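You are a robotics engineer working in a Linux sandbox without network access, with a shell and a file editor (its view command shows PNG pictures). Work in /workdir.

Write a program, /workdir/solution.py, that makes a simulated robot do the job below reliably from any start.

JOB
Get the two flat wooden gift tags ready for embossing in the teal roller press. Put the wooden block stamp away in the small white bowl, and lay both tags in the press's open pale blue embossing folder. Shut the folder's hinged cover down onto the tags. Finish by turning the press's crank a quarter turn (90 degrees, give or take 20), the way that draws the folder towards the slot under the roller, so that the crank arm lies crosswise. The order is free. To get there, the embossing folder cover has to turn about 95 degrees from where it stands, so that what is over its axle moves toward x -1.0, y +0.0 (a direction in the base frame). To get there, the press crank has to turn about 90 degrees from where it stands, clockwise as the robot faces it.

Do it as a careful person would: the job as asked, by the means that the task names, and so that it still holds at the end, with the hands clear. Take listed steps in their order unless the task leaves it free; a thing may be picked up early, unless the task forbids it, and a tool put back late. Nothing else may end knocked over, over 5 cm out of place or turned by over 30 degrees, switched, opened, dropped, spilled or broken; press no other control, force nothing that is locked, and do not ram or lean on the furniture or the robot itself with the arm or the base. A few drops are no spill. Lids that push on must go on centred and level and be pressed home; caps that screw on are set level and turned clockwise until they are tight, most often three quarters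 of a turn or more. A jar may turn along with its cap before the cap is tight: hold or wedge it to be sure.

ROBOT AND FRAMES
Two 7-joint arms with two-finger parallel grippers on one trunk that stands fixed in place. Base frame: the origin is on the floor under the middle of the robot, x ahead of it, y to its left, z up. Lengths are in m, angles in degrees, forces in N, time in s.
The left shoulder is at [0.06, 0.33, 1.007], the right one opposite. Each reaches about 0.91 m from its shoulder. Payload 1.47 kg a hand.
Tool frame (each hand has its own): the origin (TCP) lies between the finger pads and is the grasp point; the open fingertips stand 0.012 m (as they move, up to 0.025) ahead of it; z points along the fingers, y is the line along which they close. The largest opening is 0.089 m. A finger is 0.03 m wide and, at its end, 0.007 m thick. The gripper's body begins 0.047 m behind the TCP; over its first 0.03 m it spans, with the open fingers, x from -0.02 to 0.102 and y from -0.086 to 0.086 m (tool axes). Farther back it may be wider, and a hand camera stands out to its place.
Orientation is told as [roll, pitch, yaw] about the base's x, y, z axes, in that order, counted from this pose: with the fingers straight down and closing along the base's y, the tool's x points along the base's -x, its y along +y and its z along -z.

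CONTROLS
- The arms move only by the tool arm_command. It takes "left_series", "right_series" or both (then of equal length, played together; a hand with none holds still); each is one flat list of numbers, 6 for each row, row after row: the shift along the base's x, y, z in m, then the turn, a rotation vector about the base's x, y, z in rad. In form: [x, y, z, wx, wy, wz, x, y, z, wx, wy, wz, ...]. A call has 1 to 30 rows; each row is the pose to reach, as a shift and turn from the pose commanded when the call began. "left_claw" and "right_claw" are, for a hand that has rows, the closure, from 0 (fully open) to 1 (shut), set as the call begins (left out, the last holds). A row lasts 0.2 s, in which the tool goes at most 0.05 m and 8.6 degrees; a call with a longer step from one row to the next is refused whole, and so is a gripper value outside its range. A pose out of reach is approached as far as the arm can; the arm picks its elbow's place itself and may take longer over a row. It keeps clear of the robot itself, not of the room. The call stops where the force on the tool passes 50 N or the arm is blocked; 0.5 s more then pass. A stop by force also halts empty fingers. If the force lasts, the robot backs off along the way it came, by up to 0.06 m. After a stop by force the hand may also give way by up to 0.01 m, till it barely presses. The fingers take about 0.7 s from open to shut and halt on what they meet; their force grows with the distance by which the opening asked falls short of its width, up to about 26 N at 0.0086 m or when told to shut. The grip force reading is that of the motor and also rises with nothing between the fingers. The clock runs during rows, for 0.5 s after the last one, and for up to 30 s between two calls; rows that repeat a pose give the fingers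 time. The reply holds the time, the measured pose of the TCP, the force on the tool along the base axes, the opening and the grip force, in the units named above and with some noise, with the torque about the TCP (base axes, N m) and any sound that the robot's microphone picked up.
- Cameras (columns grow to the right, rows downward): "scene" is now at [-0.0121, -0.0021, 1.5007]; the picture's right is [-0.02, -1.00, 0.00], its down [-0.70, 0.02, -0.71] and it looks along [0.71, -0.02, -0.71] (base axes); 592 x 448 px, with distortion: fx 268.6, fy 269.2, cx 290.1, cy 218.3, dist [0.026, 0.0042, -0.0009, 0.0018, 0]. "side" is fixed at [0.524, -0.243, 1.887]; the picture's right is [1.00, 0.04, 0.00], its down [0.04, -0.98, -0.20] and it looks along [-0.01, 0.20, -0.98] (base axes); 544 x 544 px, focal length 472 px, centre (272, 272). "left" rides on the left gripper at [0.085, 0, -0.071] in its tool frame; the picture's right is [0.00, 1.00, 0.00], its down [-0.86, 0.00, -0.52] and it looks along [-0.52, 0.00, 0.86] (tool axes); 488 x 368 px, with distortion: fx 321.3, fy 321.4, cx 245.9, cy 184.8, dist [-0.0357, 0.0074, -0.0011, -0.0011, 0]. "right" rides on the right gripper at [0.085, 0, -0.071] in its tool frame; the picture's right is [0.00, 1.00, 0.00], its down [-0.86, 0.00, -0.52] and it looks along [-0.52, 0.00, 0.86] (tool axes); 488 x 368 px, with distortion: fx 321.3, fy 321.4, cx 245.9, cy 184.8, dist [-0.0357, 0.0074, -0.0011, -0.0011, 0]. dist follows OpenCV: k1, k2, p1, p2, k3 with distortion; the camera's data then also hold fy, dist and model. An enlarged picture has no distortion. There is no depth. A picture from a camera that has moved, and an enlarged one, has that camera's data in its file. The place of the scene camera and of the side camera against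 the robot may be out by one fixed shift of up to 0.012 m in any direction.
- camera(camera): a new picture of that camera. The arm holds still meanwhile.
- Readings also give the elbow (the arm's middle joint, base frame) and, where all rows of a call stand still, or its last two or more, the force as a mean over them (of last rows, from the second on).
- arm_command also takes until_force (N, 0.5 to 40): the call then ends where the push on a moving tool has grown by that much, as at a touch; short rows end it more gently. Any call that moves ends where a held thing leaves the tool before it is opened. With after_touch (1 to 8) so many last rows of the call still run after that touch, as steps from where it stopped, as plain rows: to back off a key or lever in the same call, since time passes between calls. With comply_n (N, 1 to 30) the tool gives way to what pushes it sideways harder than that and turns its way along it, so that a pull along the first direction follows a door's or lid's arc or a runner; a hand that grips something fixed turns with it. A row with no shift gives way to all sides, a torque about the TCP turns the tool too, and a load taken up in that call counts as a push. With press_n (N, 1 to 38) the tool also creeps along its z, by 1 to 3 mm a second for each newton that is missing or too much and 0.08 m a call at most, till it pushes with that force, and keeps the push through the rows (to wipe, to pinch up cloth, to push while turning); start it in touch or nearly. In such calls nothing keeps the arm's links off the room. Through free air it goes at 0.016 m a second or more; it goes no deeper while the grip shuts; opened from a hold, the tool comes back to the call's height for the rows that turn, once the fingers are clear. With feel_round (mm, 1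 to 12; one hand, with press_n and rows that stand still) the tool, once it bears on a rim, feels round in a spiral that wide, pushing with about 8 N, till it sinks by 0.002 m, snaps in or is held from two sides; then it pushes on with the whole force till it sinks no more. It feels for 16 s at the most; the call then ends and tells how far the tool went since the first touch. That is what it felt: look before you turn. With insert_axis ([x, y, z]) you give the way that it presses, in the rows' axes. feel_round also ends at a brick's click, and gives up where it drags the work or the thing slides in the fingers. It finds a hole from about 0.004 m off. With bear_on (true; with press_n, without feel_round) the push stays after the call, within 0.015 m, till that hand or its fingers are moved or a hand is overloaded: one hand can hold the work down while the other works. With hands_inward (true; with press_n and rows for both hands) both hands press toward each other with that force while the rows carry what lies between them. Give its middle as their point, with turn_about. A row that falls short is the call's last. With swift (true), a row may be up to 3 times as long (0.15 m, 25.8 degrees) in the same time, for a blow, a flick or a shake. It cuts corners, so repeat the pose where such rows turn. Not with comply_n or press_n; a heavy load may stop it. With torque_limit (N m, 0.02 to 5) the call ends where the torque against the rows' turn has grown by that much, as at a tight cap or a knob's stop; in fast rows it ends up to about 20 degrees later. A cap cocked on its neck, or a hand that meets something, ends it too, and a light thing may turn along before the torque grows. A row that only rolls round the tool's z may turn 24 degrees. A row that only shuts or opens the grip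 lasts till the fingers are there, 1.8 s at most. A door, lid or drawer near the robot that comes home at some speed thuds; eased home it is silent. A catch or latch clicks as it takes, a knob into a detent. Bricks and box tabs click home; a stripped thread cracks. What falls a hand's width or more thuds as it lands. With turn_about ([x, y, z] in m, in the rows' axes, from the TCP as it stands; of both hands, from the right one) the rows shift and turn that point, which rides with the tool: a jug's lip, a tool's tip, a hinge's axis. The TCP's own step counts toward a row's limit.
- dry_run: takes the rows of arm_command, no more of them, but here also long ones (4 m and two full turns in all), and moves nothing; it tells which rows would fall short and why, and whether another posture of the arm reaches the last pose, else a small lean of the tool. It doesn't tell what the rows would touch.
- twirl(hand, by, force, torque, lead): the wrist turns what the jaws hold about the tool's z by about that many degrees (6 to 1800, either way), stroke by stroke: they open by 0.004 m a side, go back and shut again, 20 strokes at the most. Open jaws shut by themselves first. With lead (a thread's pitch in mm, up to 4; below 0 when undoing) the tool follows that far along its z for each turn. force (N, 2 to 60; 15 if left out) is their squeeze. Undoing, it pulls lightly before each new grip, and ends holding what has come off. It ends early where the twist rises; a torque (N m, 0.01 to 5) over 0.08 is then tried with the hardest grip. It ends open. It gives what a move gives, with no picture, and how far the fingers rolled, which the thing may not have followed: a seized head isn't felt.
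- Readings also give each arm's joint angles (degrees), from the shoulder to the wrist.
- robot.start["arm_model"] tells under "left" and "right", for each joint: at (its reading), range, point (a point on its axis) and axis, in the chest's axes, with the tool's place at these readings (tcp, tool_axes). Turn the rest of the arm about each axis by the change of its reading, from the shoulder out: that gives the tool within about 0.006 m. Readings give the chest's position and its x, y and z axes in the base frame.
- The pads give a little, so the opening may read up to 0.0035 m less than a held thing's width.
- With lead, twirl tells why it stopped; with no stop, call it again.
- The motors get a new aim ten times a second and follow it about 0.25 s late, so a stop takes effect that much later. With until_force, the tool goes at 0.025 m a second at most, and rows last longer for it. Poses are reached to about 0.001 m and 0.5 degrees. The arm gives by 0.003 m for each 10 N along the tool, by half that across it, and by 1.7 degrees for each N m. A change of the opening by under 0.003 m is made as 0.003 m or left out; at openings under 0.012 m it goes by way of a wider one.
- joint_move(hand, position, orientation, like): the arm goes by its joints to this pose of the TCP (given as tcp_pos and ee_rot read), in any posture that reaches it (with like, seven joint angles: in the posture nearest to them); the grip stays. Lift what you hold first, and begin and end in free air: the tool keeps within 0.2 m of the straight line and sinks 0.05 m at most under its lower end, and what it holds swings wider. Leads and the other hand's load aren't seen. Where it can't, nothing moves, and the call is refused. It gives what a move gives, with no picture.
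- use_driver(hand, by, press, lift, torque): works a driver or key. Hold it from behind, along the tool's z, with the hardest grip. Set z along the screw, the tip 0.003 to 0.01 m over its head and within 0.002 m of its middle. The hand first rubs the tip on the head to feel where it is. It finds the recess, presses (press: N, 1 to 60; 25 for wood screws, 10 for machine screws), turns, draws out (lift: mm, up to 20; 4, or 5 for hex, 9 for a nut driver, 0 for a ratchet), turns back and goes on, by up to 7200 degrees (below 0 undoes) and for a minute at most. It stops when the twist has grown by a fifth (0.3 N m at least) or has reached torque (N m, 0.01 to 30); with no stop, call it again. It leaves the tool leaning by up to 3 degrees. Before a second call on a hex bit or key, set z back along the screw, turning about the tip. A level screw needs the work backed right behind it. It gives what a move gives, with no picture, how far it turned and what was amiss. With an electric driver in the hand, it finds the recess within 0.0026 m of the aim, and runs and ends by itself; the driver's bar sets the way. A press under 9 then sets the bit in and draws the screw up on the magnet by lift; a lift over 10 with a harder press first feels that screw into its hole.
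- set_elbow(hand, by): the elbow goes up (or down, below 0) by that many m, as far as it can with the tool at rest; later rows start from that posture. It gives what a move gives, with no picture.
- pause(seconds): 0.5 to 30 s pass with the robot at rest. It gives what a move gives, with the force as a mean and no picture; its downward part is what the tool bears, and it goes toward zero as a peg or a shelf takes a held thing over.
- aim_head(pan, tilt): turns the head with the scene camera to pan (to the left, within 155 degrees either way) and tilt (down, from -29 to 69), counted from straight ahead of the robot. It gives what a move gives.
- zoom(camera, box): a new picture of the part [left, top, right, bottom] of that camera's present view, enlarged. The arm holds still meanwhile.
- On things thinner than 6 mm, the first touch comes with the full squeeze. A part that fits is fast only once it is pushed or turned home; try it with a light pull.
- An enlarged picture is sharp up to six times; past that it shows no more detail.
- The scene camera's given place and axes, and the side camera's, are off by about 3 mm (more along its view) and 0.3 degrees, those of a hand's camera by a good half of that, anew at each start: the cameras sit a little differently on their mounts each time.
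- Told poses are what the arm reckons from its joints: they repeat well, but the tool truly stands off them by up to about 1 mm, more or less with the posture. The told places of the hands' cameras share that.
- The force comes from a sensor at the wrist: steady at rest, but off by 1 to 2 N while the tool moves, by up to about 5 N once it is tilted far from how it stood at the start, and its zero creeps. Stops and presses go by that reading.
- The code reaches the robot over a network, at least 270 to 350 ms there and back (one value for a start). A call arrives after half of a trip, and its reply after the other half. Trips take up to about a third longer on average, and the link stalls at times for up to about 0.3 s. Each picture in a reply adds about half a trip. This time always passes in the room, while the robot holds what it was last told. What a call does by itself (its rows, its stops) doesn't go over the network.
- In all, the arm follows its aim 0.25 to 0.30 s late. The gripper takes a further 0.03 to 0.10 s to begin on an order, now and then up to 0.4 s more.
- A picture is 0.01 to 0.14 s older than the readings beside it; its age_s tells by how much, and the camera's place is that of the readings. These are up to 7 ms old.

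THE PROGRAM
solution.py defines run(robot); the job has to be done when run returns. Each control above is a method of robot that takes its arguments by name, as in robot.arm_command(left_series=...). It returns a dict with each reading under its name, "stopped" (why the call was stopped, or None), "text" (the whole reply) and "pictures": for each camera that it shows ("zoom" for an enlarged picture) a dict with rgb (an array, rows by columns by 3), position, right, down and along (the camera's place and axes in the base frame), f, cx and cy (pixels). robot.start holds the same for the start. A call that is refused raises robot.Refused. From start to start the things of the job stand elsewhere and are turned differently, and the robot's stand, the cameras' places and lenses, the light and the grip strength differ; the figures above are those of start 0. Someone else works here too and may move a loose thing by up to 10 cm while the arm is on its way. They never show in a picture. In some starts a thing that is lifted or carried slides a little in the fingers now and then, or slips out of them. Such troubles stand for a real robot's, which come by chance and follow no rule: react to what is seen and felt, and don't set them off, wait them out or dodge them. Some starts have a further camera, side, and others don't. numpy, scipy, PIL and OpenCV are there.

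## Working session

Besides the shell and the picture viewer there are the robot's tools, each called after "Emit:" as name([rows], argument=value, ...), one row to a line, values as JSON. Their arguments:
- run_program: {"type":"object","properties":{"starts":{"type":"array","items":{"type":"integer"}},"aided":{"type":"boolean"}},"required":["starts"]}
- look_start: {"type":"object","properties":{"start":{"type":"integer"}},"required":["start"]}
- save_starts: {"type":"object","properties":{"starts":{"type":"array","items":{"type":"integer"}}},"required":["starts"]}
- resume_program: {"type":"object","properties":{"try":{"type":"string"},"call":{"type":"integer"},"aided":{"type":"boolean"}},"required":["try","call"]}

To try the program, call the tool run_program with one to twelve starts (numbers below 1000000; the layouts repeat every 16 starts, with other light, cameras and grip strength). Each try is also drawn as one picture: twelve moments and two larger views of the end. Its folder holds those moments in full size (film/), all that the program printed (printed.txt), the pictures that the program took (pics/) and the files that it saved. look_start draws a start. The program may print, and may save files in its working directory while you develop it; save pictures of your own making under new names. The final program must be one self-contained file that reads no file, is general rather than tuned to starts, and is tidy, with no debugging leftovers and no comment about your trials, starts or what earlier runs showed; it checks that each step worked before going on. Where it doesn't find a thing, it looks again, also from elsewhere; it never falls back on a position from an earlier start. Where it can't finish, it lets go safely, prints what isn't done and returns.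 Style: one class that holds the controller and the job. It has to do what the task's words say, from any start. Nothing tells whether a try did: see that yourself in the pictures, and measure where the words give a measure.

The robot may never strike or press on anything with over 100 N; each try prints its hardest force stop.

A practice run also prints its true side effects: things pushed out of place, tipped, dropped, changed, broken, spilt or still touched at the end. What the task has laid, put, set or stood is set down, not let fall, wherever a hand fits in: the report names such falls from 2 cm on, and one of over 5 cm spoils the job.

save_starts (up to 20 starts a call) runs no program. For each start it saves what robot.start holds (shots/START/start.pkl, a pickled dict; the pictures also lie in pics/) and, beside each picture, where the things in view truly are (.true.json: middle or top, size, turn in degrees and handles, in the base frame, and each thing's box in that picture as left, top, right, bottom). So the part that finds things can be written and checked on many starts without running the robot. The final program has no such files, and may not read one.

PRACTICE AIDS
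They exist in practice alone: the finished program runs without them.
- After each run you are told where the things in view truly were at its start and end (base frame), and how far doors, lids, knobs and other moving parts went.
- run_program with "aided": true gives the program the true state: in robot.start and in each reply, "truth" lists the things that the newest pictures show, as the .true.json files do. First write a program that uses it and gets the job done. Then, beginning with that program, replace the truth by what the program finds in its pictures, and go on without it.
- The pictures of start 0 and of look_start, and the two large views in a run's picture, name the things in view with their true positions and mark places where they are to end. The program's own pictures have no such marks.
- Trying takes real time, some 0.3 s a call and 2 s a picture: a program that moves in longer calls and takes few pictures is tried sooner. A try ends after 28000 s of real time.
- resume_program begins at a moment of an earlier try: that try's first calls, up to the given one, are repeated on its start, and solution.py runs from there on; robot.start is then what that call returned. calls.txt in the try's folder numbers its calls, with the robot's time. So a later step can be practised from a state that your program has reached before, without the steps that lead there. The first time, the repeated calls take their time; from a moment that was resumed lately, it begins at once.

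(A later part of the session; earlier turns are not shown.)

Emit:
run_program(starts=[1,2,3,4,8,9,11,12], aided=true)

```text
start 1: the program ran to its end; ended at 20 s after 12 calls; force stops 0; side effects: none; picture: runs/006_start1/film.png
truly, at the start (base frame, m): wood block stamp middle [0.698, -0.015, 0.819], turned -90.0 degrees; bead dish middle [0.636, -0.498, 0.776], turned -31.0 degrees; plywood gift tag middle [0.73, -0.19, 0.761], turned 0.0 degrees; embossing folder top [0.708, -0.015, 0.806], turned -90.0 degrees; plywood gift tag middle [0.604, -0.349, 0.761], turned 83.0 degrees; embossing folder cover middle [0.78, -0.015, 0.876], turned to 95.0 degrees (shut 0.0, open 99.0); press crank middle [0.584, 0.1, 0.863], turned to 0.0 degrees (shut 0.0, open 360.0)
truly, at the end (base frame, m): wood block stamp middle [0.698, -0.015, 0.819], turned -90.0 degrees; bead dish middle [0.636, -0.498, 0.776], turned -31.0 degrees; plywood gift tag middle [0.73, -0.19, 0.761], turned 0.0 degrees; embossing folder top [0.708, -0.015, 0.806], turned -90.0 degrees; plywood gift tag middle [0.604, -0.349, 0.761], turned 83.0 degrees; embossing folder cover middle [0.78, -0.015, 0.876], turned to 95.0 degrees (shut 0.0, open 99.0); press crank middle [0.584, 0.1, 0.863], turned to 0.0 degrees (shut 0.0, open 360.0); red and green acetate leaf middle [0.88, -0.617, 0.761], its own corners [[0.855, -0.593, 0.761], [0.856, -0.642, 0.761], [0.907, -0.636, 0.761], [0.911, -0.598, 0.761]], 100% lying open; press roller middle [0.71, 0.1, 0.831], turned to 0.0 degrees (shut 0.0, open 360.0); printed backing paper middle [0.915, -0.548, 0.764], its own corners [[0.868, -0.539, 0.77], [0.869, -0.608, 0.761], [0.963, -0.606, 0.76], [0.962, -0.538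, 0.77]], 77% lying open; silicone mat middle [0.917, -0.484, 0.761], its own corners [[0.824, -0.434, 0.761], [0.867, -0.577, 0.761], [1.01, -0.533, 0.761], [0.966, -0.39, 0.761]], 100% lying open; amber acetate leaf middle [0.895, -0.662, 0.761], its own corners [[0.871, -0.637, 0.761], [0.87, -0.687, 0.76], [0.916, -0.683, 0.76], [0.92, -0.638, 0.761]], 100% lying open; crinkled foil piece middle [0.933, -0.436, 0.762], its own corners [[0.873, -0.381, 0.76], [0.9, -0.493, 0.764], [0.994, -0.489, 0.764], [0.966, -0.365, 0.761]], 100% lying open; white backing paper middle [0.945, -0.442, 0.763], its own corners [[0.884, -0.38, 0.761], [0.929, -0.472, 0.778], [1.005, -0.507, 0.767], [0.972, -0.36, 0.761]], 95% lying open; embossing press middle [0.71, 0.1, 0.819], turned -90.0 degrees; grid paper sheet middle [0.95, -0.448, 0.76], its own corners [[0.81, -0.232, 0.76], [0.81, -0.664, 0.76], [1.09, -0.664, 0.76], [1.09, -0.232, 0.76]], 100% lying open
truly, parts that move: embossing folder cover turns from 0 (shut) to 99 (open) degrees: 95 at the start, 95 to 95 on the way, 95 at the end; press crank turns from 0 (shut) to 360 (open) degrees: 0 at the start, 0 to 0 on the way, 0 at the end; press roller turns from 0 (shut) to 360 (open) degrees: 0 at the start, 0 to 0 on the way, 0 at the end; press bed slides from 0 (shut) to 230 (open) mm: 0 at the start, 0 to 0 on the way, 0 at the end; punch plunger slides from 0 (shut) to 16 (open) mm: -0 at the start, -0 to -0 on the way, -0 at the end; punch lever turns from -9 (shut) to 2 (open) degrees: -9 at the start, -9 to -9 on the way, -9 at the end
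  2.5 l n8 [0.6098, 0.0807, 1.0296] [0.0, 11.8, 0.2] F [0.0, -0.2, -0.2] op 0.0887 J [30, 44, -18, 42, 16, 106, -161] 
  pic 1 left
  4.5 l n3 [0.6098, 0.1992, 1.0305] [-0.1, 0.3, 0.0] F [0.2, -0.2, 0.3] op 0.0887 J [34, 19, -26, 83, 8, 79, -172] 
  pic 2 left
  7.2 l n5 [0.5702, 0.3007, 1.06] [-19.9, 0.0, 9.9] F [-0.9, 0.6, -0.6] op 0.0887 J [-64, 7, 63, 100, 13, 74, -175] 
  pic 3 left
  11.2 r n9 [0.6122, -0.2968, 1.0581] [-0.1, 0.0, -19.3] F [0.0, 0.1, 0.0] op 0.0887 J [42, 20, -49, 82, 15, 83, -167] 
  pic 4 right
  15.0 r n8 [0.664, -0.0153, 0.9786] [-0.1, -8.1, -0.1] F [0.0, 0.1, 0.1] op 0.0887 J [49, 43, -36, 61, 21, 74, -161] 
  pic 5 right
  19.8 r n13 [0.6404, -0.4993, 0.9541] [0.3, 8.2, -35.8] F [0.1, -0.2, 0.2] op 0.0887 J [9, 42, -44, 67, 29, 88, -175] 
  pic 6 right

start 2: the program ran to its end; ended at 20 s after 12 calls; force stops 0; side effects: none; picture: runs/006_start2/film.png
truly, at the start (base frame, m): wood block stamp middle [0.698, -0.015, 0.819], turned -90.0 degrees; bead dish middle [0.678, -0.361, 0.776], turned -6.0 degrees; plywood gift tag middle [0.754, -0.22, 0.761], turned 98.0 degrees; embossing folder top [0.708, -0.015, 0.806], turned -90.0 degrees; plywood gift tag middle [0.677, -0.177, 0.761], turned -110.0 degrees; embossing folder cover middle [0.78, -0.015, 0.876], turned to 95.0 degrees (shut 0.0, open 99.0); press crank middle [0.584, 0.1, 0.863], turned to 0.0 degrees (shut 0.0, open 360.0)
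truly, at the end (base frame, m): wood block stamp middle [0.698, -0.015, 0.819], turned -90.0 degrees; bead dish middle [0.678, -0.361, 0.776], turned -6.0 degrees; plywood gift tag middle [0.754, -0.22, 0.761], turned 98.0 degrees; embossing folder top [0.708, -0.015, 0.806], turned -90.0 degrees; plywood gift tag middle [0.677, -0.177, 0.761], turned -110.0 degrees; embossing folder cover middle [0.78, -0.015, 0.876], turned to 95.0 degrees (shut 0.0, open 99.0); press crank middle [0.584, 0.1, 0.863], turned to 0.0 degrees (shut 0.0, open 360.0); crinkled foil piece middle [0.933, -0.436, 0.762], its own corners [[0.873, -0.381, 0.76], [0.9, -0.493, 0.764], [0.994, -0.489, 0.764], [0.966, -0.365, 0.761]], 100% lying open; silicone mat middle [0.917, -0.484, 0.761], its own corners [[0.824, -0.434, 0.761], [0.867, -0.577, 0.761], [1.01, -0.533, 0.761], [0.966, -0.39, 0.761]], 100% lying open; white backing paper middle [0.945, -0.442, 0.763], its own corners [[0.884, -0.38, 0.761], [0.929, -0.472, 0.778], [1.005, -0.507, 0.767], [0.972, -0.36, 0.761]], 95% lying open; press roller middle [0.71, 0.1, 0.831], turned to 0.0 degrees (shut 0.0, open 360.0); grid paper sheet middle [0.95, -0.448, 0.76], its own corners [[0.81, -0.232, 0.76], [0.81, -0.664, 0.76], [1.09, -0.664, 0.76], [1.09, -0.232, 0.76]], 100% lying open; printed backing paper middle [0.915, -0.548, 0.764], its own corners [[0.868, -0.539, 0.77], [0.869, -0.608, 0.761], [0.963, -0.606, 0.76], [0.962, -0.538, 0.77]], 77% lying open; cream card middle [0.89, -0.145, 0.76], its own corners [[0.818, -0.2, 0.76], [0.966, -0.195, 0.76], [0.962, -0.09, 0.76], [0.814, -0.095, 0.76]], 100% lying open; embossing press middle [0.71, 0.1, 0.819], turned -90.0 degrees; red and green acetate leaf middle [0.88, -0.617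, 0.761], its own corners [[0.855, -0.593, 0.761], [0.856, -0.642, 0.761], [0.907, -0.636, 0.761], [0.911, -0.598, 0.761]], 100% lying open
truly, parts that move: embossing folder cover turns from 0 (shut) to 99 (open) degrees: 95 at the start, 95 to 95 on the way, 95 at the end; press crank turns from 0 (shut) to 360 (open) degrees: 0 at the start, 0 to 0 on the way, 0 at the end; press roller turns from 0 (shut) to 360 (open) degrees: 0 at the start, 0 to 0 on the way, 0 at the end; press bed slides from 0 (shut) to 230 (open) mm: 0 at the start, 0 to 0 on the way, 0 at the end; punch plunger slides from 0 (shut) to 16 (open) mm: -0 at the start, -0 to -0 on the way, -0 at the end; punch lever turns from -9 (shut) to 2 (open) degrees: -9 at the start, -9 to -9 on the way, -9 at the end
  2.6 l n8 [0.6097, 0.0798, 1.0292] [0.1, 12.1, -0.1] F [0.1, 0.3, -0.7] op 0.0889 J [31, 45, -22, 40, 19, 107, -162] 
  pic 1 left
  5.7 l n4 [0.61, 0.1992, 1.0316] [-0.2, 0.0, 0.1] F [0.1, 0.2, -0.1] op 0.0889 J [38, 19, -31, 83, 10, 79, -173] 
  pic 2 left
  8.4 l n4 [0.5705, 0.2994, 1.0601] [-19.9, -0.3, 9.9] F [0.4, 0.0, 0.5] op 0.0889 J [-65, 7, 63, 100, 13, 73, -175] 
  pic 3 left
  12.4 r n8 [0.6129, -0.2967, 1.0576] [0.1, 0.0, -19.3] F [0.0, -0.1, 0.0] op 0.0889 J [48, 24, -59, 82, 21, 85, -171] 
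  pic 4 right
  15.7 r n8 [0.6628, -0.0152, 0.978] [-0.4, -8.1, 0.4] F [-0.3, 0.2, -0.1] op 0.0889 J [53, 45, -44, 61, 27, 75, -164] 
  pic 5 right
  19.8 r n9 [0.6829, -0.3622, 0.955] [0.2, 8.1, -23.1] F [0.0, 0.1, 0.1] op 0.0889 J [19, 47, -44, 58, 32, 92, -174] 
  pic 6 right

start 3: the program ran to its end; ended at 22 s after 12 calls; force stops 0; side effects: none; picture: runs/006_start3/film.png
truly, at the start (base frame, m): wood block stamp middle [0.648, 0.085, 0.819], turned -90.0 degrees; bead dish middle [0.552, -0.365, 0.776], turned -154.0 degrees; plywood gift tag middle [0.68, -0.09, 0.761], turned 0.0 degrees; embossing folder top [0.658, 0.085, 0.806], turned -90.0 degrees; plywood gift tag middle [0.587, -0.071, 0.761], turned -65.0 degrees; embossing folder cover middle [0.73, 0.085, 0.876], turned to 95.0 degrees (shut 0.0, open 99.0); press crank middle [0.534, 0.2, 0.863], turned to 0.0 degrees (shut 0.0, open 360.0)
truly, at the end (base frame, m): wood block stamp middle [0.648, 0.085, 0.819], turned -90.0 degrees; bead dish middle [0.552, -0.365, 0.776], turned -154.0 degrees; plywood gift tag middle [0.68, -0.09, 0.761], turned 0.0 degrees; embossing folder top [0.658, 0.085, 0.806], turned -90.0 degrees; plywood gift tag middle [0.587, -0.071, 0.761], turned -65.0 degrees; embossing folder cover middle [0.73, 0.085, 0.876], turned to 95.0 degrees (shut 0.0, open 99.0); press crank middle [0.534, 0.2, 0.863], turned to 0.0 degrees (shut 0.0, open 360.0); press roller middle [0.66, 0.2, 0.831], turned to 0.0 degrees (shut 0.0, open 360.0); silicone mat middle [0.867, -0.384, 0.761], its own corners [[0.774, -0.334, 0.761], [0.817, -0.477, 0.761], [0.96, -0.433, 0.761], [0.916, -0.29, 0.761]], 100% lying open; red and green acetate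 leaf middle [0.83, -0.517, 0.761], its own corners [[0.805, -0.493, 0.761], [0.806, -0.542, 0.761], [0.857, -0.536, 0.761], [0.861, -0.498, 0.761]], 100% lying open; printed backing paper middle [0.865, -0.448, 0.764], its own corners [[0.818, -0.439, 0.77], [0.819, -0.508, 0.761], [0.913, -0.506, 0.76], [0.912, -0.438, 0.77]], 77% lying open; embossing press middle [0.66, 0.2, 0.819], turned -90.0 degrees; crinkled foil piece middle [0.883, -0.336, 0.762], its own corners [[0.823, -0.281, 0.76], [0.85, -0.393, 0.764], [0.944, -0.389, 0.764], [0.916, -0.265, 0.761]], 100% lying open; white backing paper middle [0.895, -0.342, 0.763], its own corners [[0.834, -0.28, 0.761], [0.88, -0.372, 0.778], [0.955, -0.407, 0.767], [0.922, -0.26, 0.761]], 95% lying open; grid paper sheet middle [0.9, -0.348, 0.76], its own corners [[0.76, -0.132, 0.76], [0.76, -0.564, 0.76], [1.04, -0.564, 0.76], [1.04, -0.132, 0.76]], 100% lying open; amber acetate leaf middle [0.845, -0.562, 0.761], its own corners [[0.821, -0.537, 0.761], [0.82, -0.587, 0.76], [0.866, -0.583, 0.76], [0.87, -0.538, 0.761]], 100% lying open
truly, parts that move: embossing folder cover turns from 0 (shut) to 99 (open) degrees: 95 at the start, 95 to 95 on the way, 95 at the end; press crank turns from 0 (shut) to 360 (open) degrees: 0 at the start, 0 to 0 on the way, 0 at the end; press roller turns from 0 (shut) to 360 (open) degrees: 0 at the start, 0 to 0 on the way, 0 at the end; press bed slides from 0 (shut) to 230 (open) mm: 0 at the start, 0 to 0 on the way, 0 at the end; punch plunger slides from 0 (shut) to 16 (open) mm: -0 at the start, -0 to -0 on the way, -0 at the end; punch lever turns from -9 (shut) to 2 (open) degrees: -9 at the start, -9 to -9 on the way, -9 at the end
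  3.0 l n7 [0.5607, 0.1802, 1.0316] [-0.2, 11.9, 0.0] F [0.0, -0.1, 0.1] op 0.0887 J [48, 24, -44, 79, 18, 94, -175] 
  pic 1 left
  6.1 l n3 [0.5596, 0.299, 1.0292] [0.2, 0.2, 0.1] F [0.2, 0.1, 0.2] op 0.0887 J [-11, 4, 15, 101, -1, 74, -175] 
  pic 2 left
  8.9 l n5 [0.5197, 0.4007, 1.0595] [-19.8, -0.3, 9.9] F [0.1, 0.5, 0.1] op 0.0887 J [-104, 27, 101, 105, -7, 77, -170] 
  pic 3 left
  12.6 r n8 [0.6015, -0.2149, 1.0648] [-0.2, 8.0, -9.0] F [0.0, 0.0, 0.4] op 0.0887 J [29, 25, -26, 68, 12, 96, -166] 
  pic 4 right
  16.4 r n8 [0.5902, 0.0835, 0.9706] [0.3, -15.9, -0.3] F [0.0, -0.4, -0.1] op 0.0887 J [56, 32, -21, 77, 2, 58, -141] 
  pic 5 right
  21.0 r n12 [0.5752, -0.3734, 0.952] [0.2, 14.8, -23.8] F [0.1, -0.1, 0.4] op 0.0887 J [21, 25, -35, 89, 17, 85, -173] 
  pic 6 right

start 4: the program ran to its end; ended at 19 s after 12 calls; force stops 0; side effects: none; picture: runs/006_start4/film.png
truly, at the start (base frame, m): wood block stamp middle [0.648, -0.015, 0.819], turned -90.0 degrees; bead dish middle [0.591, -0.384, 0.776], turned 151.0 degrees; plywood gift tag middle [0.701, -0.188, 0.761], turned -98.0 degrees; embossing folder top [0.658, -0.015, 0.806], turned -90.0 degrees; plywood gift tag middle [0.538, -0.181, 0.761], turned -163.0 degrees; embossing folder cover middle [0.73, -0.015, 0.876], turned to 95.0 degrees (shut 0.0, open 99.0); press crank middle [0.534, 0.1, 0.863], turned to 0.0 degrees (shut 0.0, open 360.0)
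truly, at the end (base frame, m): wood block stamp middle [0.648, -0.015, 0.819], turned -90.0 degrees; bead dish middle [0.591, -0.384, 0.776], turned 151.0 degrees; plywood gift tag middle [0.701, -0.188, 0.761], turned -98.0 degrees; embossing folder top [0.658, -0.015, 0.806], turned -90.0 degrees; plywood gift tag middle [0.538, -0.181, 0.761], turned -163.0 degrees; embossing folder cover middle [0.73, -0.015, 0.876], turned to 95.0 degrees (shut 0.0, open 99.0); press crank middle [0.534, 0.1, 0.863], turned to 0.0 degrees (shut 0.0, open 360.0); silicone mat middle [0.867, -0.484, 0.761], its own corners [[0.774, -0.434, 0.761], [0.817, -0.577, 0.761], [0.96, -0.533, 0.761], [0.916, -0.39, 0.761]], 100% lying open; crinkled foil piece middle [0.883, -0.436, 0.762], its own corners [[0.823, -0.381, 0.76], [0.85, -0.493, 0.764], [0.944, -0.489, 0.764], [0.916, -0.365, 0.761]], 100% lying open; press roller middle [0.66, 0.1, 0.831], turned to 0.0 degrees (shut 0.0, open 360.0); white backing paper middle [0.895, -0.442, 0.763], its own corners [[0.834, -0.38, 0.761], [0.879, -0.472, 0.778], [0.955, -0.507, 0.767], [0.922, -0.36, 0.761]], 95% lying open; printed backing paper middle [0.865, -0.548, 0.764], its own corners [[0.818, -0.539, 0.77], [0.819, -0.608, 0.761], [0.913, -0.606, 0.76], [0.912, -0.538, 0.77]], 77% lying open; grid paper sheet middle [0.9, -0.448, 0.76], its own corners [[0.76, -0.232, 0.76], [0.76, -0.664, 0.76], [1.04, -0.664, 0.76], [1.04, -0.232, 0.76]], 100% lying open; embossing press middle [0.66, 0.1, 0.819], turned -90.0 degrees; cream card middle [0.84, -0.145, 0.76], its own corners [[0.768, -0.2, 0.76], [0.916, -0.195, 0.76], [0.912, -0.09, 0.76], [0.764, -0.095, 0.76]], 100% lying open; punch plunger middle [0.809, 0.32, 0.8], slid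 to -0.0 (shut 0.0, open 0.016)
truly, parts that move: embossing folder cover turns from 0 (shut) to 99 (open) degrees: 95 at the start, 95 to 95 on the way, 95 at the end; press crank turns from 0 (shut) to 360 (open) degrees: 0 at the start, 0 to 0 on the way, 0 at the end; press roller turns from 0 (shut) to 360 (open) degrees: 0 at the start, 0 to 0 on the way, 0 at the end; press bed slides from 0 (shut) to 230 (open) mm: 0 at the start, 0 to 0 on the way, 0 at the end; punch plunger slides from 0 (shut) to 16 (open) mm: -0 at the start, -0 to -0 on the way, -0 at the end; punch lever turns from -9 (shut) to 2 (open) degrees: -9 at the start, -9 to -9 on the way, -9 at the end
  2.9 l n7 [0.5597, 0.0799, 1.0312] [0.0, 12.1, 0.1] F [0.4, 0.2, 0.2] op 0.0889 J [26, 27, -3, 67, 6, 95, -156] 
  pic 1 left
  5.8 l n4 [0.5603, 0.2, 1.0286] [0.0, 0.2, 0.0] F [-0.1, -0.1, 0.3] op 0.0889 J [20, 7, -6, 97, 0, 75, -166] 
  pic 2 left
  8.3 l n5 [0.5206, 0.3003, 1.0604] [-19.8, -0.4, 9.9] F [-0.1, -0.1, 0.5] op 0.0889 J [46, -9, -48, 111, 13, 72, -175] 
  pic 3 left
  11.1 r n8 [0.6028, -0.3101, 1.0644] [-0.2, 8.2, -19.0] F [-0.3, 0.6, 0.3] op 0.0889 J [39, 31, -58, 70, 26, 99, -175] 
  pic 4 right
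  14.8 r n8 [0.6136, -0.0164, 0.9786] [0.4, -8.0, -0.2] F [-0.9, 0.7, 0.0] op 0.0889 J [66, 37, -52, 79, 27, 69, -165] 
  pic 5 right
  18.0 r n10 [0.6147, -0.3936, 0.9527] [0.0, 14.6, -25.5] F [0.2, 1.4, -0.4] op 0.0889 J [17, 35, -38, 75, 23, 91, -175] 
  pic 6 right

start 8: the program ran to its end; ended at 21 s after 12 calls; force stops 0; side effects: none; picture: runs/006_start8/film.png
truly, at the start (base frame, m): wood block stamp middle [0.648, -0.015, 0.819], turned -90.0 degrees; bead dish middle [0.597, -0.489, 0.776], turned -95.0 degrees; plywood gift tag middle [0.63, -0.221, 0.761], turned -83.0 degrees; embossing folder top [0.658, -0.015, 0.806], turned -90.0 degrees; plywood gift tag middle [0.546, -0.208, 0.761], turned -129.0 degrees; embossing folder cover middle [0.73, -0.015, 0.876], turned to 95.0 degrees (shut 0.0, open 99.0); press crank middle [0.534, 0.1, 0.863], turned to 0.0 degrees (shut 0.0, open 360.0)
truly, at the end (base frame, m): wood block stamp middle [0.648, -0.015, 0.819], turned -90.0 degrees; bead dish middle [0.597, -0.489, 0.776], turned -95.0 degrees; plywood gift tag middle [0.63, -0.221, 0.761], turned -83.0 degrees; embossing folder top [0.658, -0.015, 0.806], turned -90.0 degrees; plywood gift tag middle [0.546, -0.208, 0.761], turned -129.0 degrees; embossing folder cover middle [0.73, -0.015, 0.876], turned to 95.0 degrees (shut 0.0, open 99.0); press crank middle [0.534, 0.1, 0.863], turned to 0.0 degrees (shut 0.0, open 360.0); red and green acetate leaf middle [0.83, -0.617, 0.761], its own corners [[0.805, -0.593, 0.761], [0.806, -0.642, 0.761], [0.857, -0.636, 0.761], [0.861, -0.598, 0.761]], 100% lying open; printed backing paper middle [0.865, -0.548, 0.764], its own corners [[0.818, -0.539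, 0.77], [0.819, -0.608, 0.761], [0.913, -0.606, 0.76], [0.912, -0.538, 0.77]], 77% lying open; silicone mat middle [0.867, -0.484, 0.761], its own corners [[0.774, -0.434, 0.761], [0.817, -0.577, 0.761], [0.96, -0.533, 0.761], [0.916, -0.39, 0.761]], 100% lying open; amber acetate leaf middle [0.845, -0.662, 0.761], its own corners [[0.821, -0.637, 0.761], [0.82, -0.687, 0.76], [0.866, -0.683, 0.76], [0.87, -0.638, 0.761]], 100% lying open; crinkled foil piece middle [0.883, -0.436, 0.762], its own corners [[0.823, -0.381, 0.76], [0.85, -0.493, 0.764], [0.944, -0.489, 0.764], [0.916, -0.365, 0.761]], 100% lying open; press roller middle [0.66, 0.1, 0.831], turned to 0.0 degrees (shut 0.0, open 360.0); white backing paper middle [0.895, -0.442, 0.763], its own corners [[0.834, -0.38, 0.761], [0.879, -0.472, 0.778], [0.955, -0.507, 0.767], [0.922, -0.36, 0.761]], 95% lying open; grid paper sheet middle [0.9, -0.448, 0.76], its own corners [[0.76, -0.232, 0.76], [0.76, -0.664, 0.76], [1.04, -0.664, 0.76], [1.04, -0.232, 0.76]], 100% lying open; embossing press middle [0.66, 0.1, 0.819], turned -90.0 degrees
truly, parts that move: embossing folder cover turns from 0 (shut) to 99 (open) degrees: 95 at the start, 95 to 95 on the way, 95 at the end; press crank turns from 0 (shut) to 360 (open) degrees: 0 at the start, 0 to 0 on the way, 0 at the end; press roller turns from 0 (shut) to 360 (open) degrees: 0 at the start, 0 to 0 on the way, 0 at the end; press bed slides from 0 (shut) to 230 (open) mm: 0 at the start, 0 to 0 on the way, 0 at the end; punch plunger slides from 0 (shut) to 16 (open) mm: -0 at the start, -0 to -0 on the way, -0 at the end; punch lever turns from -9 (shut) to 2 (open) degrees: -9 at the start, -9 to -9 on the way, -9 at the end
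  3.0 l n7 [0.56, 0.0802, 1.0315] [-0.2, 12.0, 0.0] F [-0.3, 0.4, 0.2] op 0.0889 J [26, 27, -3, 67, 6, 95, -156] 
  pic 1 left
  5.9 l n3 [0.5599, 0.1987, 1.0286] [0.2, 0.0, 0.0] F [-0.5, 0.7, -0.1] op 0.0889 J [21, 7, -7, 97, 0, 74, -165] 
  pic 2 left
  9.4 l n5 [0.5206, 0.3014, 1.0603] [-19.9, 0.2, 10.1] F [-0.1, 0.5, -0.1] op 0.0889 J [48, -9, -50, 110, 12, 73, -175] 
  pic 3 left
  12.5 r n8 [0.6028, -0.3109, 1.0644] [-0.2, 8.0, -18.8] F [-1.0, 0.6, -0.1] op 0.0889 J [39, 31, -58, 71, 26, 99, -175] 
  pic 4 right
  15.8 r n8 [0.6126, -0.0139, 0.9783] [0.4, -7.8, -0.1] F [0.3, -0.1, -0.3] op 0.0889 J [66, 37, -51, 79, 27, 69, -164] 
  pic 5 right
  20.0 r n13 [0.6187, -0.5045, 0.953] [0.1, 14.9, -36.6] F [-1.1, 0.5, -0.3] op 0.0889 J [3, 43, -40, 63, 28, 96, -175] 
  pic 6 right

start 9: the program ran to its end; ended at 22 s after 12 calls; force stops 0; side effects: none; picture: runs/006_start9/film.png
truly, at the start (base frame, m): wood block stamp middle [0.648, 0.035, 0.819], turned -90.0 degrees; bead dish middle [0.655, -0.485, 0.776], turned -70.0 degrees; plywood gift tag middle [0.626, -0.144, 0.761], turned -136.0 degrees; embossing folder top [0.658, 0.035, 0.806], turned -90.0 degrees; plywood gift tag middle [0.577, -0.282, 0.761], turned -106.0 degrees; embossing folder cover middle [0.73, 0.035, 0.876], turned to 95.0 degrees (shut 0.0, open 99.0); press crank middle [0.534, 0.15, 0.863], turned to 0.0 degrees (shut 0.0, open 360.0)
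truly, at the end (base frame, m): wood block stamp middle [0.648, 0.035, 0.819], turned -90.0 degrees; bead dish middle [0.655, -0.485, 0.776], turned -70.0 degrees; plywood gift tag middle [0.626, -0.144, 0.761], turned -136.0 degrees; embossing folder top [0.658, 0.035, 0.806], turned -90.0 degrees; plywood gift tag middle [0.577, -0.282, 0.761], turned -106.0 degrees; embossing folder cover middle [0.73, 0.035, 0.876], turned to 95.0 degrees (shut 0.0, open 99.0); press crank middle [0.534, 0.15, 0.863], turned to 0.0 degrees (shut 0.0, open 360.0); red and green acetate leaf middle [0.83, -0.567, 0.761], its own corners [[0.805, -0.543, 0.761], [0.806, -0.592, 0.761], [0.857, -0.586, 0.761], [0.861, -0.548, 0.761]], 100% lying open; printed backing paper middle [0.865, -0.498, 0.764], its own corners [[0.818, -0.489, 0.77], [0.819, -0.558, 0.761], [0.913, -0.556, 0.76], [0.912, -0.488, 0.77]], 77% lying open; silicone mat middle [0.867, -0.434, 0.761], its own corners [[0.774, -0.384, 0.761], [0.817, -0.527, 0.761], [0.96, -0.483, 0.761], [0.916, -0.34, 0.761]], 100% lying open; amber acetate leaf middle [0.845, -0.612, 0.761], its own corners [[0.821, -0.587, 0.761], [0.82, -0.637, 0.76], [0.866, -0.633, 0.76], [0.87, -0.588, 0.761]], 100% lying open; crinkled foil piece middle [0.883, -0.386, 0.762], its own corners [[0.823, -0.331, 0.76], [0.85, -0.443, 0.764], [0.944, -0.439, 0.764], [0.916, -0.315, 0.761]], 100% lying open; white backing paper middle [0.895, -0.392, 0.763], its own corners [[0.834, -0.33, 0.761], [0.88, -0.422, 0.778], [0.955, -0.457, 0.767], [0.922, -0.31, 0.761]], 95% lying open; grid paper sheet middle [0.9, -0.398, 0.76], its own corners [[0.76, -0.182, 0.76], [0.76, -0.614, 0.76], [1.04, -0.614, 0.76], [1.04, -0.182, 0.76]], 100% lying open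; press roller middle [0.66, 0.15, 0.831], turned to 0.0 degrees (shut 0.0, open 360.0); brush tip cap middle [0.929, -0.577, 0.767], turned -113.0 degrees
truly, parts that move: embossing folder cover turns from 0 (shut) to 99 (open) degrees: 95 at the start, 95 to 95 on the way, 95 at the end; press crank turns from 0 (shut) to 360 (open) degrees: 0 at the start, 0 to 0 on the way, 0 at the end; press roller turns from 0 (shut) to 360 (open) degrees: 0 at the start, 0 to 0 on the way, 0 at the end; press bed slides from 0 (shut) to 230 (open) mm: 0 at the start, 0 to 0 on the way, 0 at the end; punch plunger slides from 0 (shut) to 16 (open) mm: -0 at the start, -0 to -0 on the way, -0 at the end; punch lever turns from -9 (shut) to 2 (open) degrees: -9 at the start, -9 to -9 on the way, -9 at the end
  2.4 l n8 [0.5605, 0.13, 1.0305] [0.2, 12.1, -0.2] F [0.1, -0.5, 0.5] op 0.0889 J [43, 26, -32, 74, 16, 95, -168] 
  pic 1 left
  4.7 l n4 [0.5588, 0.2498, 1.0293] [-0.4, 0.0, 0.1] F [-0.2, -0.3, 0.0] op 0.0889 J [46, 6, -39, 100, 4, 74, -174] 
  pic 2 left
  9.7 l n4 [0.5203, 0.3489, 1.0605] [-19.9, 0.1, 10.1] F [0.0, 0.1, 0.1] op 0.0889 J [-98, 35, 106, 108, -15, 76, -157] 
  pic 3 left
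  13.3 r n7 [0.6013, -0.2627, 1.065] [-0.1, 7.9, -14.0] F [-0.2, 0.1, -0.2] op 0.0889 J [36, 26, -44, 71, 19, 96, -170] 
  pic 4 right
  16.6 r n8 [0.6133, 0.0353, 0.9782] [0.2, -8.0, 0.0] F [0.0, -0.1, -0.2] op 0.0889 J [58, 39, -38, 69, 20, 71, -156] 
  pic 5 right
  21.6 r n14 [0.6599, -0.4874, 0.9542] [0.0, 8.1, -34.3] F [0.3, 0.0, -0.1] op 0.0889 J [7, 46, -43, 60, 30, 91, -175] 
  pic 6 right

start 11: the program ran to its end; ended at 20 s after 12 calls; force stops 0; side effects: none; picture: runs/006_start11/film.png
truly, at the start (base frame, m): wood block stamp middle [0.648, -0.015, 0.819], turned -90.0 degrees; bead dish middle [0.6, -0.456, 0.776], turned -96.0 degrees; plywood gift tag middle [0.68, -0.19, 0.761], turned 0.0 degrees; embossing folder top [0.658, -0.015, 0.806], turned -90.0 degrees; plywood gift tag middle [0.573, -0.167, 0.761], turned 161.0 degrees; embossing folder cover middle [0.73, -0.015, 0.876], turned to 95.0 degrees (shut 0.0, open 99.0); press crank middle [0.534, 0.1, 0.863], turned to 0.0 degrees (shut 0.0, open 360.0)
truly, at the end (base frame, m): wood block stamp middle [0.648, -0.015, 0.819], turned -90.0 degrees; bead dish middle [0.6, -0.456, 0.776], turned -96.0 degrees; plywood gift tag middle [0.68, -0.19, 0.761], turned 0.0 degrees; embossing folder top [0.658, -0.015, 0.806], turned -90.0 degrees; plywood gift tag middle [0.573, -0.167, 0.761], turned 161.0 degrees; embossing folder cover middle [0.73, -0.015, 0.876], turned to 95.0 degrees (shut 0.0, open 99.0); press crank middle [0.534, 0.1, 0.863], turned to 0.0 degrees (shut 0.0, open 360.0); silicone mat middle [0.867, -0.484, 0.761], its own corners [[0.774, -0.434, 0.761], [0.817, -0.577, 0.761], [0.96, -0.533, 0.761], [0.916, -0.39, 0.761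]], 100% lying open; printed backing paper middle [0.865, -0.548, 0.764], its own corners [[0.818, -0.539, 0.77], [0.819, -0.608, 0.761], [0.913, -0.606, 0.76], [0.912, -0.538, 0.77]], 77% lying open; red and green acetate leaf middle [0.83, -0.617, 0.761], its own corners [[0.805, -0.593, 0.761], [0.806, -0.642, 0.761], [0.857, -0.636, 0.761], [0.861, -0.598, 0.761]], 100% lying open; crinkled foil piece middle [0.883, -0.436, 0.762], its own corners [[0.823, -0.381, 0.76], [0.85, -0.493, 0.764], [0.944, -0.489, 0.764], [0.916, -0.365, 0.761]], 100% lying open; white backing paper middle [0.895, -0.442, 0.763], its own corners [[0.834, -0.38, 0.761], [0.879, -0.472, 0.778], [0.955, -0.507, 0.767], [0.922, -0.36, 0.761]], 95% lying open; press roller middle [0.66, 0.1, 0.831], turned to 0.0 degrees (shut 0.0, open 360.0); grid paper sheet middle [0.9, -0.448, 0.76], its own corners [[0.76, -0.232, 0.76], [0.76, -0.664, 0.76], [1.04, -0.664, 0.76], [1.04, -0.232, 0.76]], 100% lying open; amber acetate leaf middle [0.845, -0.662, 0.761], its own corners [[0.821, -0.637, 0.761], [0.82, -0.687, 0.76], [0.866, -0.683, 0.76], [0.87, -0.638, 0.761]], 100% lying open; embossing press middle [0.66, 0.1, 0.819], turned -90.0 degrees
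truly, parts that move: embossing folder cover turns from 0 (shut) to 99 (open) degrees: 95 at the start, 95 to 95 on the way, 95 at the end; press crank turns from 0 (shut) to 360 (open) degrees: 0 at the start, 0 to 0 on the way, 0 at the end; press roller turns from 0 (shut) to 360 (open) degrees: 0 at the start, 0 to 0 on the way, 0 at the end; press bed slides from 0 (shut) to 230 (open) mm: 0 at the start, 0 to 0 on the way, 0 at the end; punch plunger slides from 0 (shut) to 16 (open) mm: -0 at the start, -0 to -0 on the way, -0 at the end; punch lever turns from -9 (shut) to 2 (open) degrees: -9 at the start, -9 to -9 on the way, -9 at the end
  2.2 l n7 [0.5601, 0.0804, 1.0314] [-0.1, 12.0, -0.1] F [0.1, -0.3, 1.1] op 0.0889 J [33, 28, -13, 67, 10, 96, -159] 
  pic 1 left
  4.2 l n3 [0.56, 0.1996, 1.0286] [0.0, 0.3, 0.0] F [0.1, -0.3, 0.3] op 0.0889 J [30, 8, -17, 97, 2, 75, -167] 
  pic 2 left
  6.6 l n5 [0.5195, 0.299, 1.059] [-20.0, -0.2, 10.0] F [-0.1, 0.3, -0.4] op 0.0889 J [45, -9, -47, 111, 13, 72, -175] 
  pic 3 left
  10.5 r n8 [0.6015, -0.3093, 1.0648] [0.0, 8.0, -19.0] F [0.1, 0.3, -0.2] op 0.0889 J [40, 30, -58, 71, 26, 98, -174] 
  pic 4 right
  14.3 r n8 [0.614, -0.0166, 0.9793] [-0.1, -8.1, 0.0] F [0.0, 0.1, -0.2] op 0.0889 J [65, 36, -50, 79, 25, 69, -164] 
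  pic 5 right
  18.9 r n12 [0.6227, -0.4687, 0.9521] [0.2, 15.1, -33.2] F [-0.1, 0.0, 0.1] op 0.0889 J [7, 41, -39, 66, 26, 95, -175] 
  pic 6 right

start 12: the program ran to its end; ended at 18 s after 12 calls; force stops 0; side effects: none; picture: runs/006_start12/film.png
truly, at the start (base frame, m): wood block stamp middle [0.598, 0.035, 0.819], turned -90.0 degrees; bead dish middle [0.64, -0.376, 0.776], turned 120.0 degrees; plywood gift tag middle [0.643, -0.155, 0.761], turned -140.0 degrees; embossing folder top [0.608, 0.035, 0.806], turned -90.0 degrees; plywood gift tag middle [0.483, -0.207, 0.761], turned 95.0 degrees; embossing folder cover middle [0.68, 0.035, 0.876], turned to 95.0 degrees (shut 0.0, open 99.0); press crank middle [0.484, 0.15, 0.863], turned to 0.0 degrees (shut 0.0, open 360.0)
truly, at the end (base frame, m): wood block stamp middle [0.598, 0.035, 0.819], turned -90.0 degrees; bead dish middle [0.64, -0.376, 0.776], turned 120.0 degrees; plywood gift tag middle [0.643, -0.155, 0.761], turned -140.0 degrees; embossing folder top [0.608, 0.035, 0.806], turned -90.0 degrees; plywood gift tag middle [0.483, -0.207, 0.761], turned 95.0 degrees; embossing folder cover middle [0.68, 0.035, 0.876], turned to 95.0 degrees (shut 0.0, open 99.0); press crank middle [0.484, 0.15, 0.863], turned to 0.0 degrees (shut 0.0, open 360.0); silicone mat middle [0.817, -0.434, 0.761], its own corners [[0.724, -0.384, 0.761], [0.767, -0.527, 0.761], [0.91, -0.483, 0.761], [0.866, -0.34, 0.761]], 100% lying open; crinkled foil piece middle [0.833, -0.386, 0.762], its own corners [[0.773, -0.331, 0.76], [0.8, -0.443, 0.764], [0.894, -0.439, 0.764], [0.866, -0.315, 0.761]], 100% lying open; white backing paper middle [0.845, -0.392, 0.763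], its own corners [[0.784, -0.33, 0.761], [0.83, -0.422, 0.778], [0.905, -0.457, 0.767], [0.872, -0.31, 0.761]], 95% lying open; printed backing paper middle [0.815, -0.498, 0.764], its own corners [[0.768, -0.489, 0.77], [0.769, -0.558, 0.761], [0.863, -0.556, 0.76], [0.862, -0.488, 0.77]], 77% lying open; grid paper sheet middle [0.85, -0.398, 0.76], its own corners [[0.71, -0.182, 0.76], [0.71, -0.614, 0.76], [0.99, -0.614, 0.76], [0.99, -0.182, 0.76]], 100% lying open; red and green acetate leaf middle [0.78, -0.567, 0.761], its own corners [[0.755, -0.543, 0.761], [0.756, -0.592, 0.761], [0.807, -0.586, 0.761], [0.811, -0.548, 0.761]], 100% lying open; press roller middle [0.61, 0.15, 0.831], turned to 0.0 degrees (shut 0.0, open 360.0); amber acetate leaf middle [0.795, -0.612, 0.761], its own corners [[0.771, -0.587, 0.761], [0.77, -0.637, 0.76], [0.816, -0.633, 0.76], [0.82, -0.588, 0.761]], 100% lying open; brush tip cap middle [0.879, -0.577, 0.767], turned -113.0 degrees
truly, parts that move: embossing folder cover turns from 0 (shut) to 99 (open) degrees: 95 at the start, 95 to 95 on the way, 95 at the end; press crank turns from 0 (shut) to 360 (open) degrees: 0 at the start, 0 to 0 on the way, 0 at the end; press roller turns from 0 (shut) to 360 (open) degrees: 0 at the start, 0 to 0 on the way, 0 at the end; press bed slides from 0 (shut) to 230 (open) mm: 0 at the start, 0 to 0 on the way, 0 at the end; punch plunger slides from 0 (shut) to 16 (open) mm: -0 at the start, -0 to -0 on the way, -0 at the end; punch lever turns from -9 (shut) to 2 (open) degrees: -9 at the start, -9 to -9 on the way, -9 at the end
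  2.1 l n6 [0.5101, 0.1304, 1.0297] [0.2, 12.0, 0.0] F [-0.2, 0.2, -0.3] op 0.0888 J [44, 13, -26, 89, 9, 89, -162] 
  pic 1 left
  4.0 l n3 [0.5088, 0.2492, 1.0302] [-0.1, 0.1, 0.0] F [0.1, 0.1, 0.2] op 0.0888 J [40, -5, -28, 111, -2, 73, -167] 
  pic 2 left
  6.2 l n4 [0.4709, 0.3497, 1.0596] [-20.1, -0.1, 10.0] F [0.1, -0.6, -0.4] op 0.0888 J [40, -21, -45, 118, 5, 74, -175] 
  pic 3 left
  9.9 r n8 [0.5881, -0.2716, 1.0664] [0.3, 14.9, -13.1] F [0.2, 0.0, 0.0] op 0.0888 J [34, 33, -50, 63, 26, 108, -175] 
  pic 4 right
  12.8 r n8 [0.5874, 0.0345, 0.9835] [-0.3, 0.0, -0.5] F [0.5, -0.2, -0.2] op 0.0888 J [58, 42, -41, 62, 26, 84, -157] 
  pic 5 right
  17.2 r n11 [0.645, -0.3762, 0.9532] [0.1, 8.1, -24.1] F [0.0, 0.2, 0.0] op 0.0888 J [23, 37, -43, 75, 26, 85, -175] 
  pic 6 right
```

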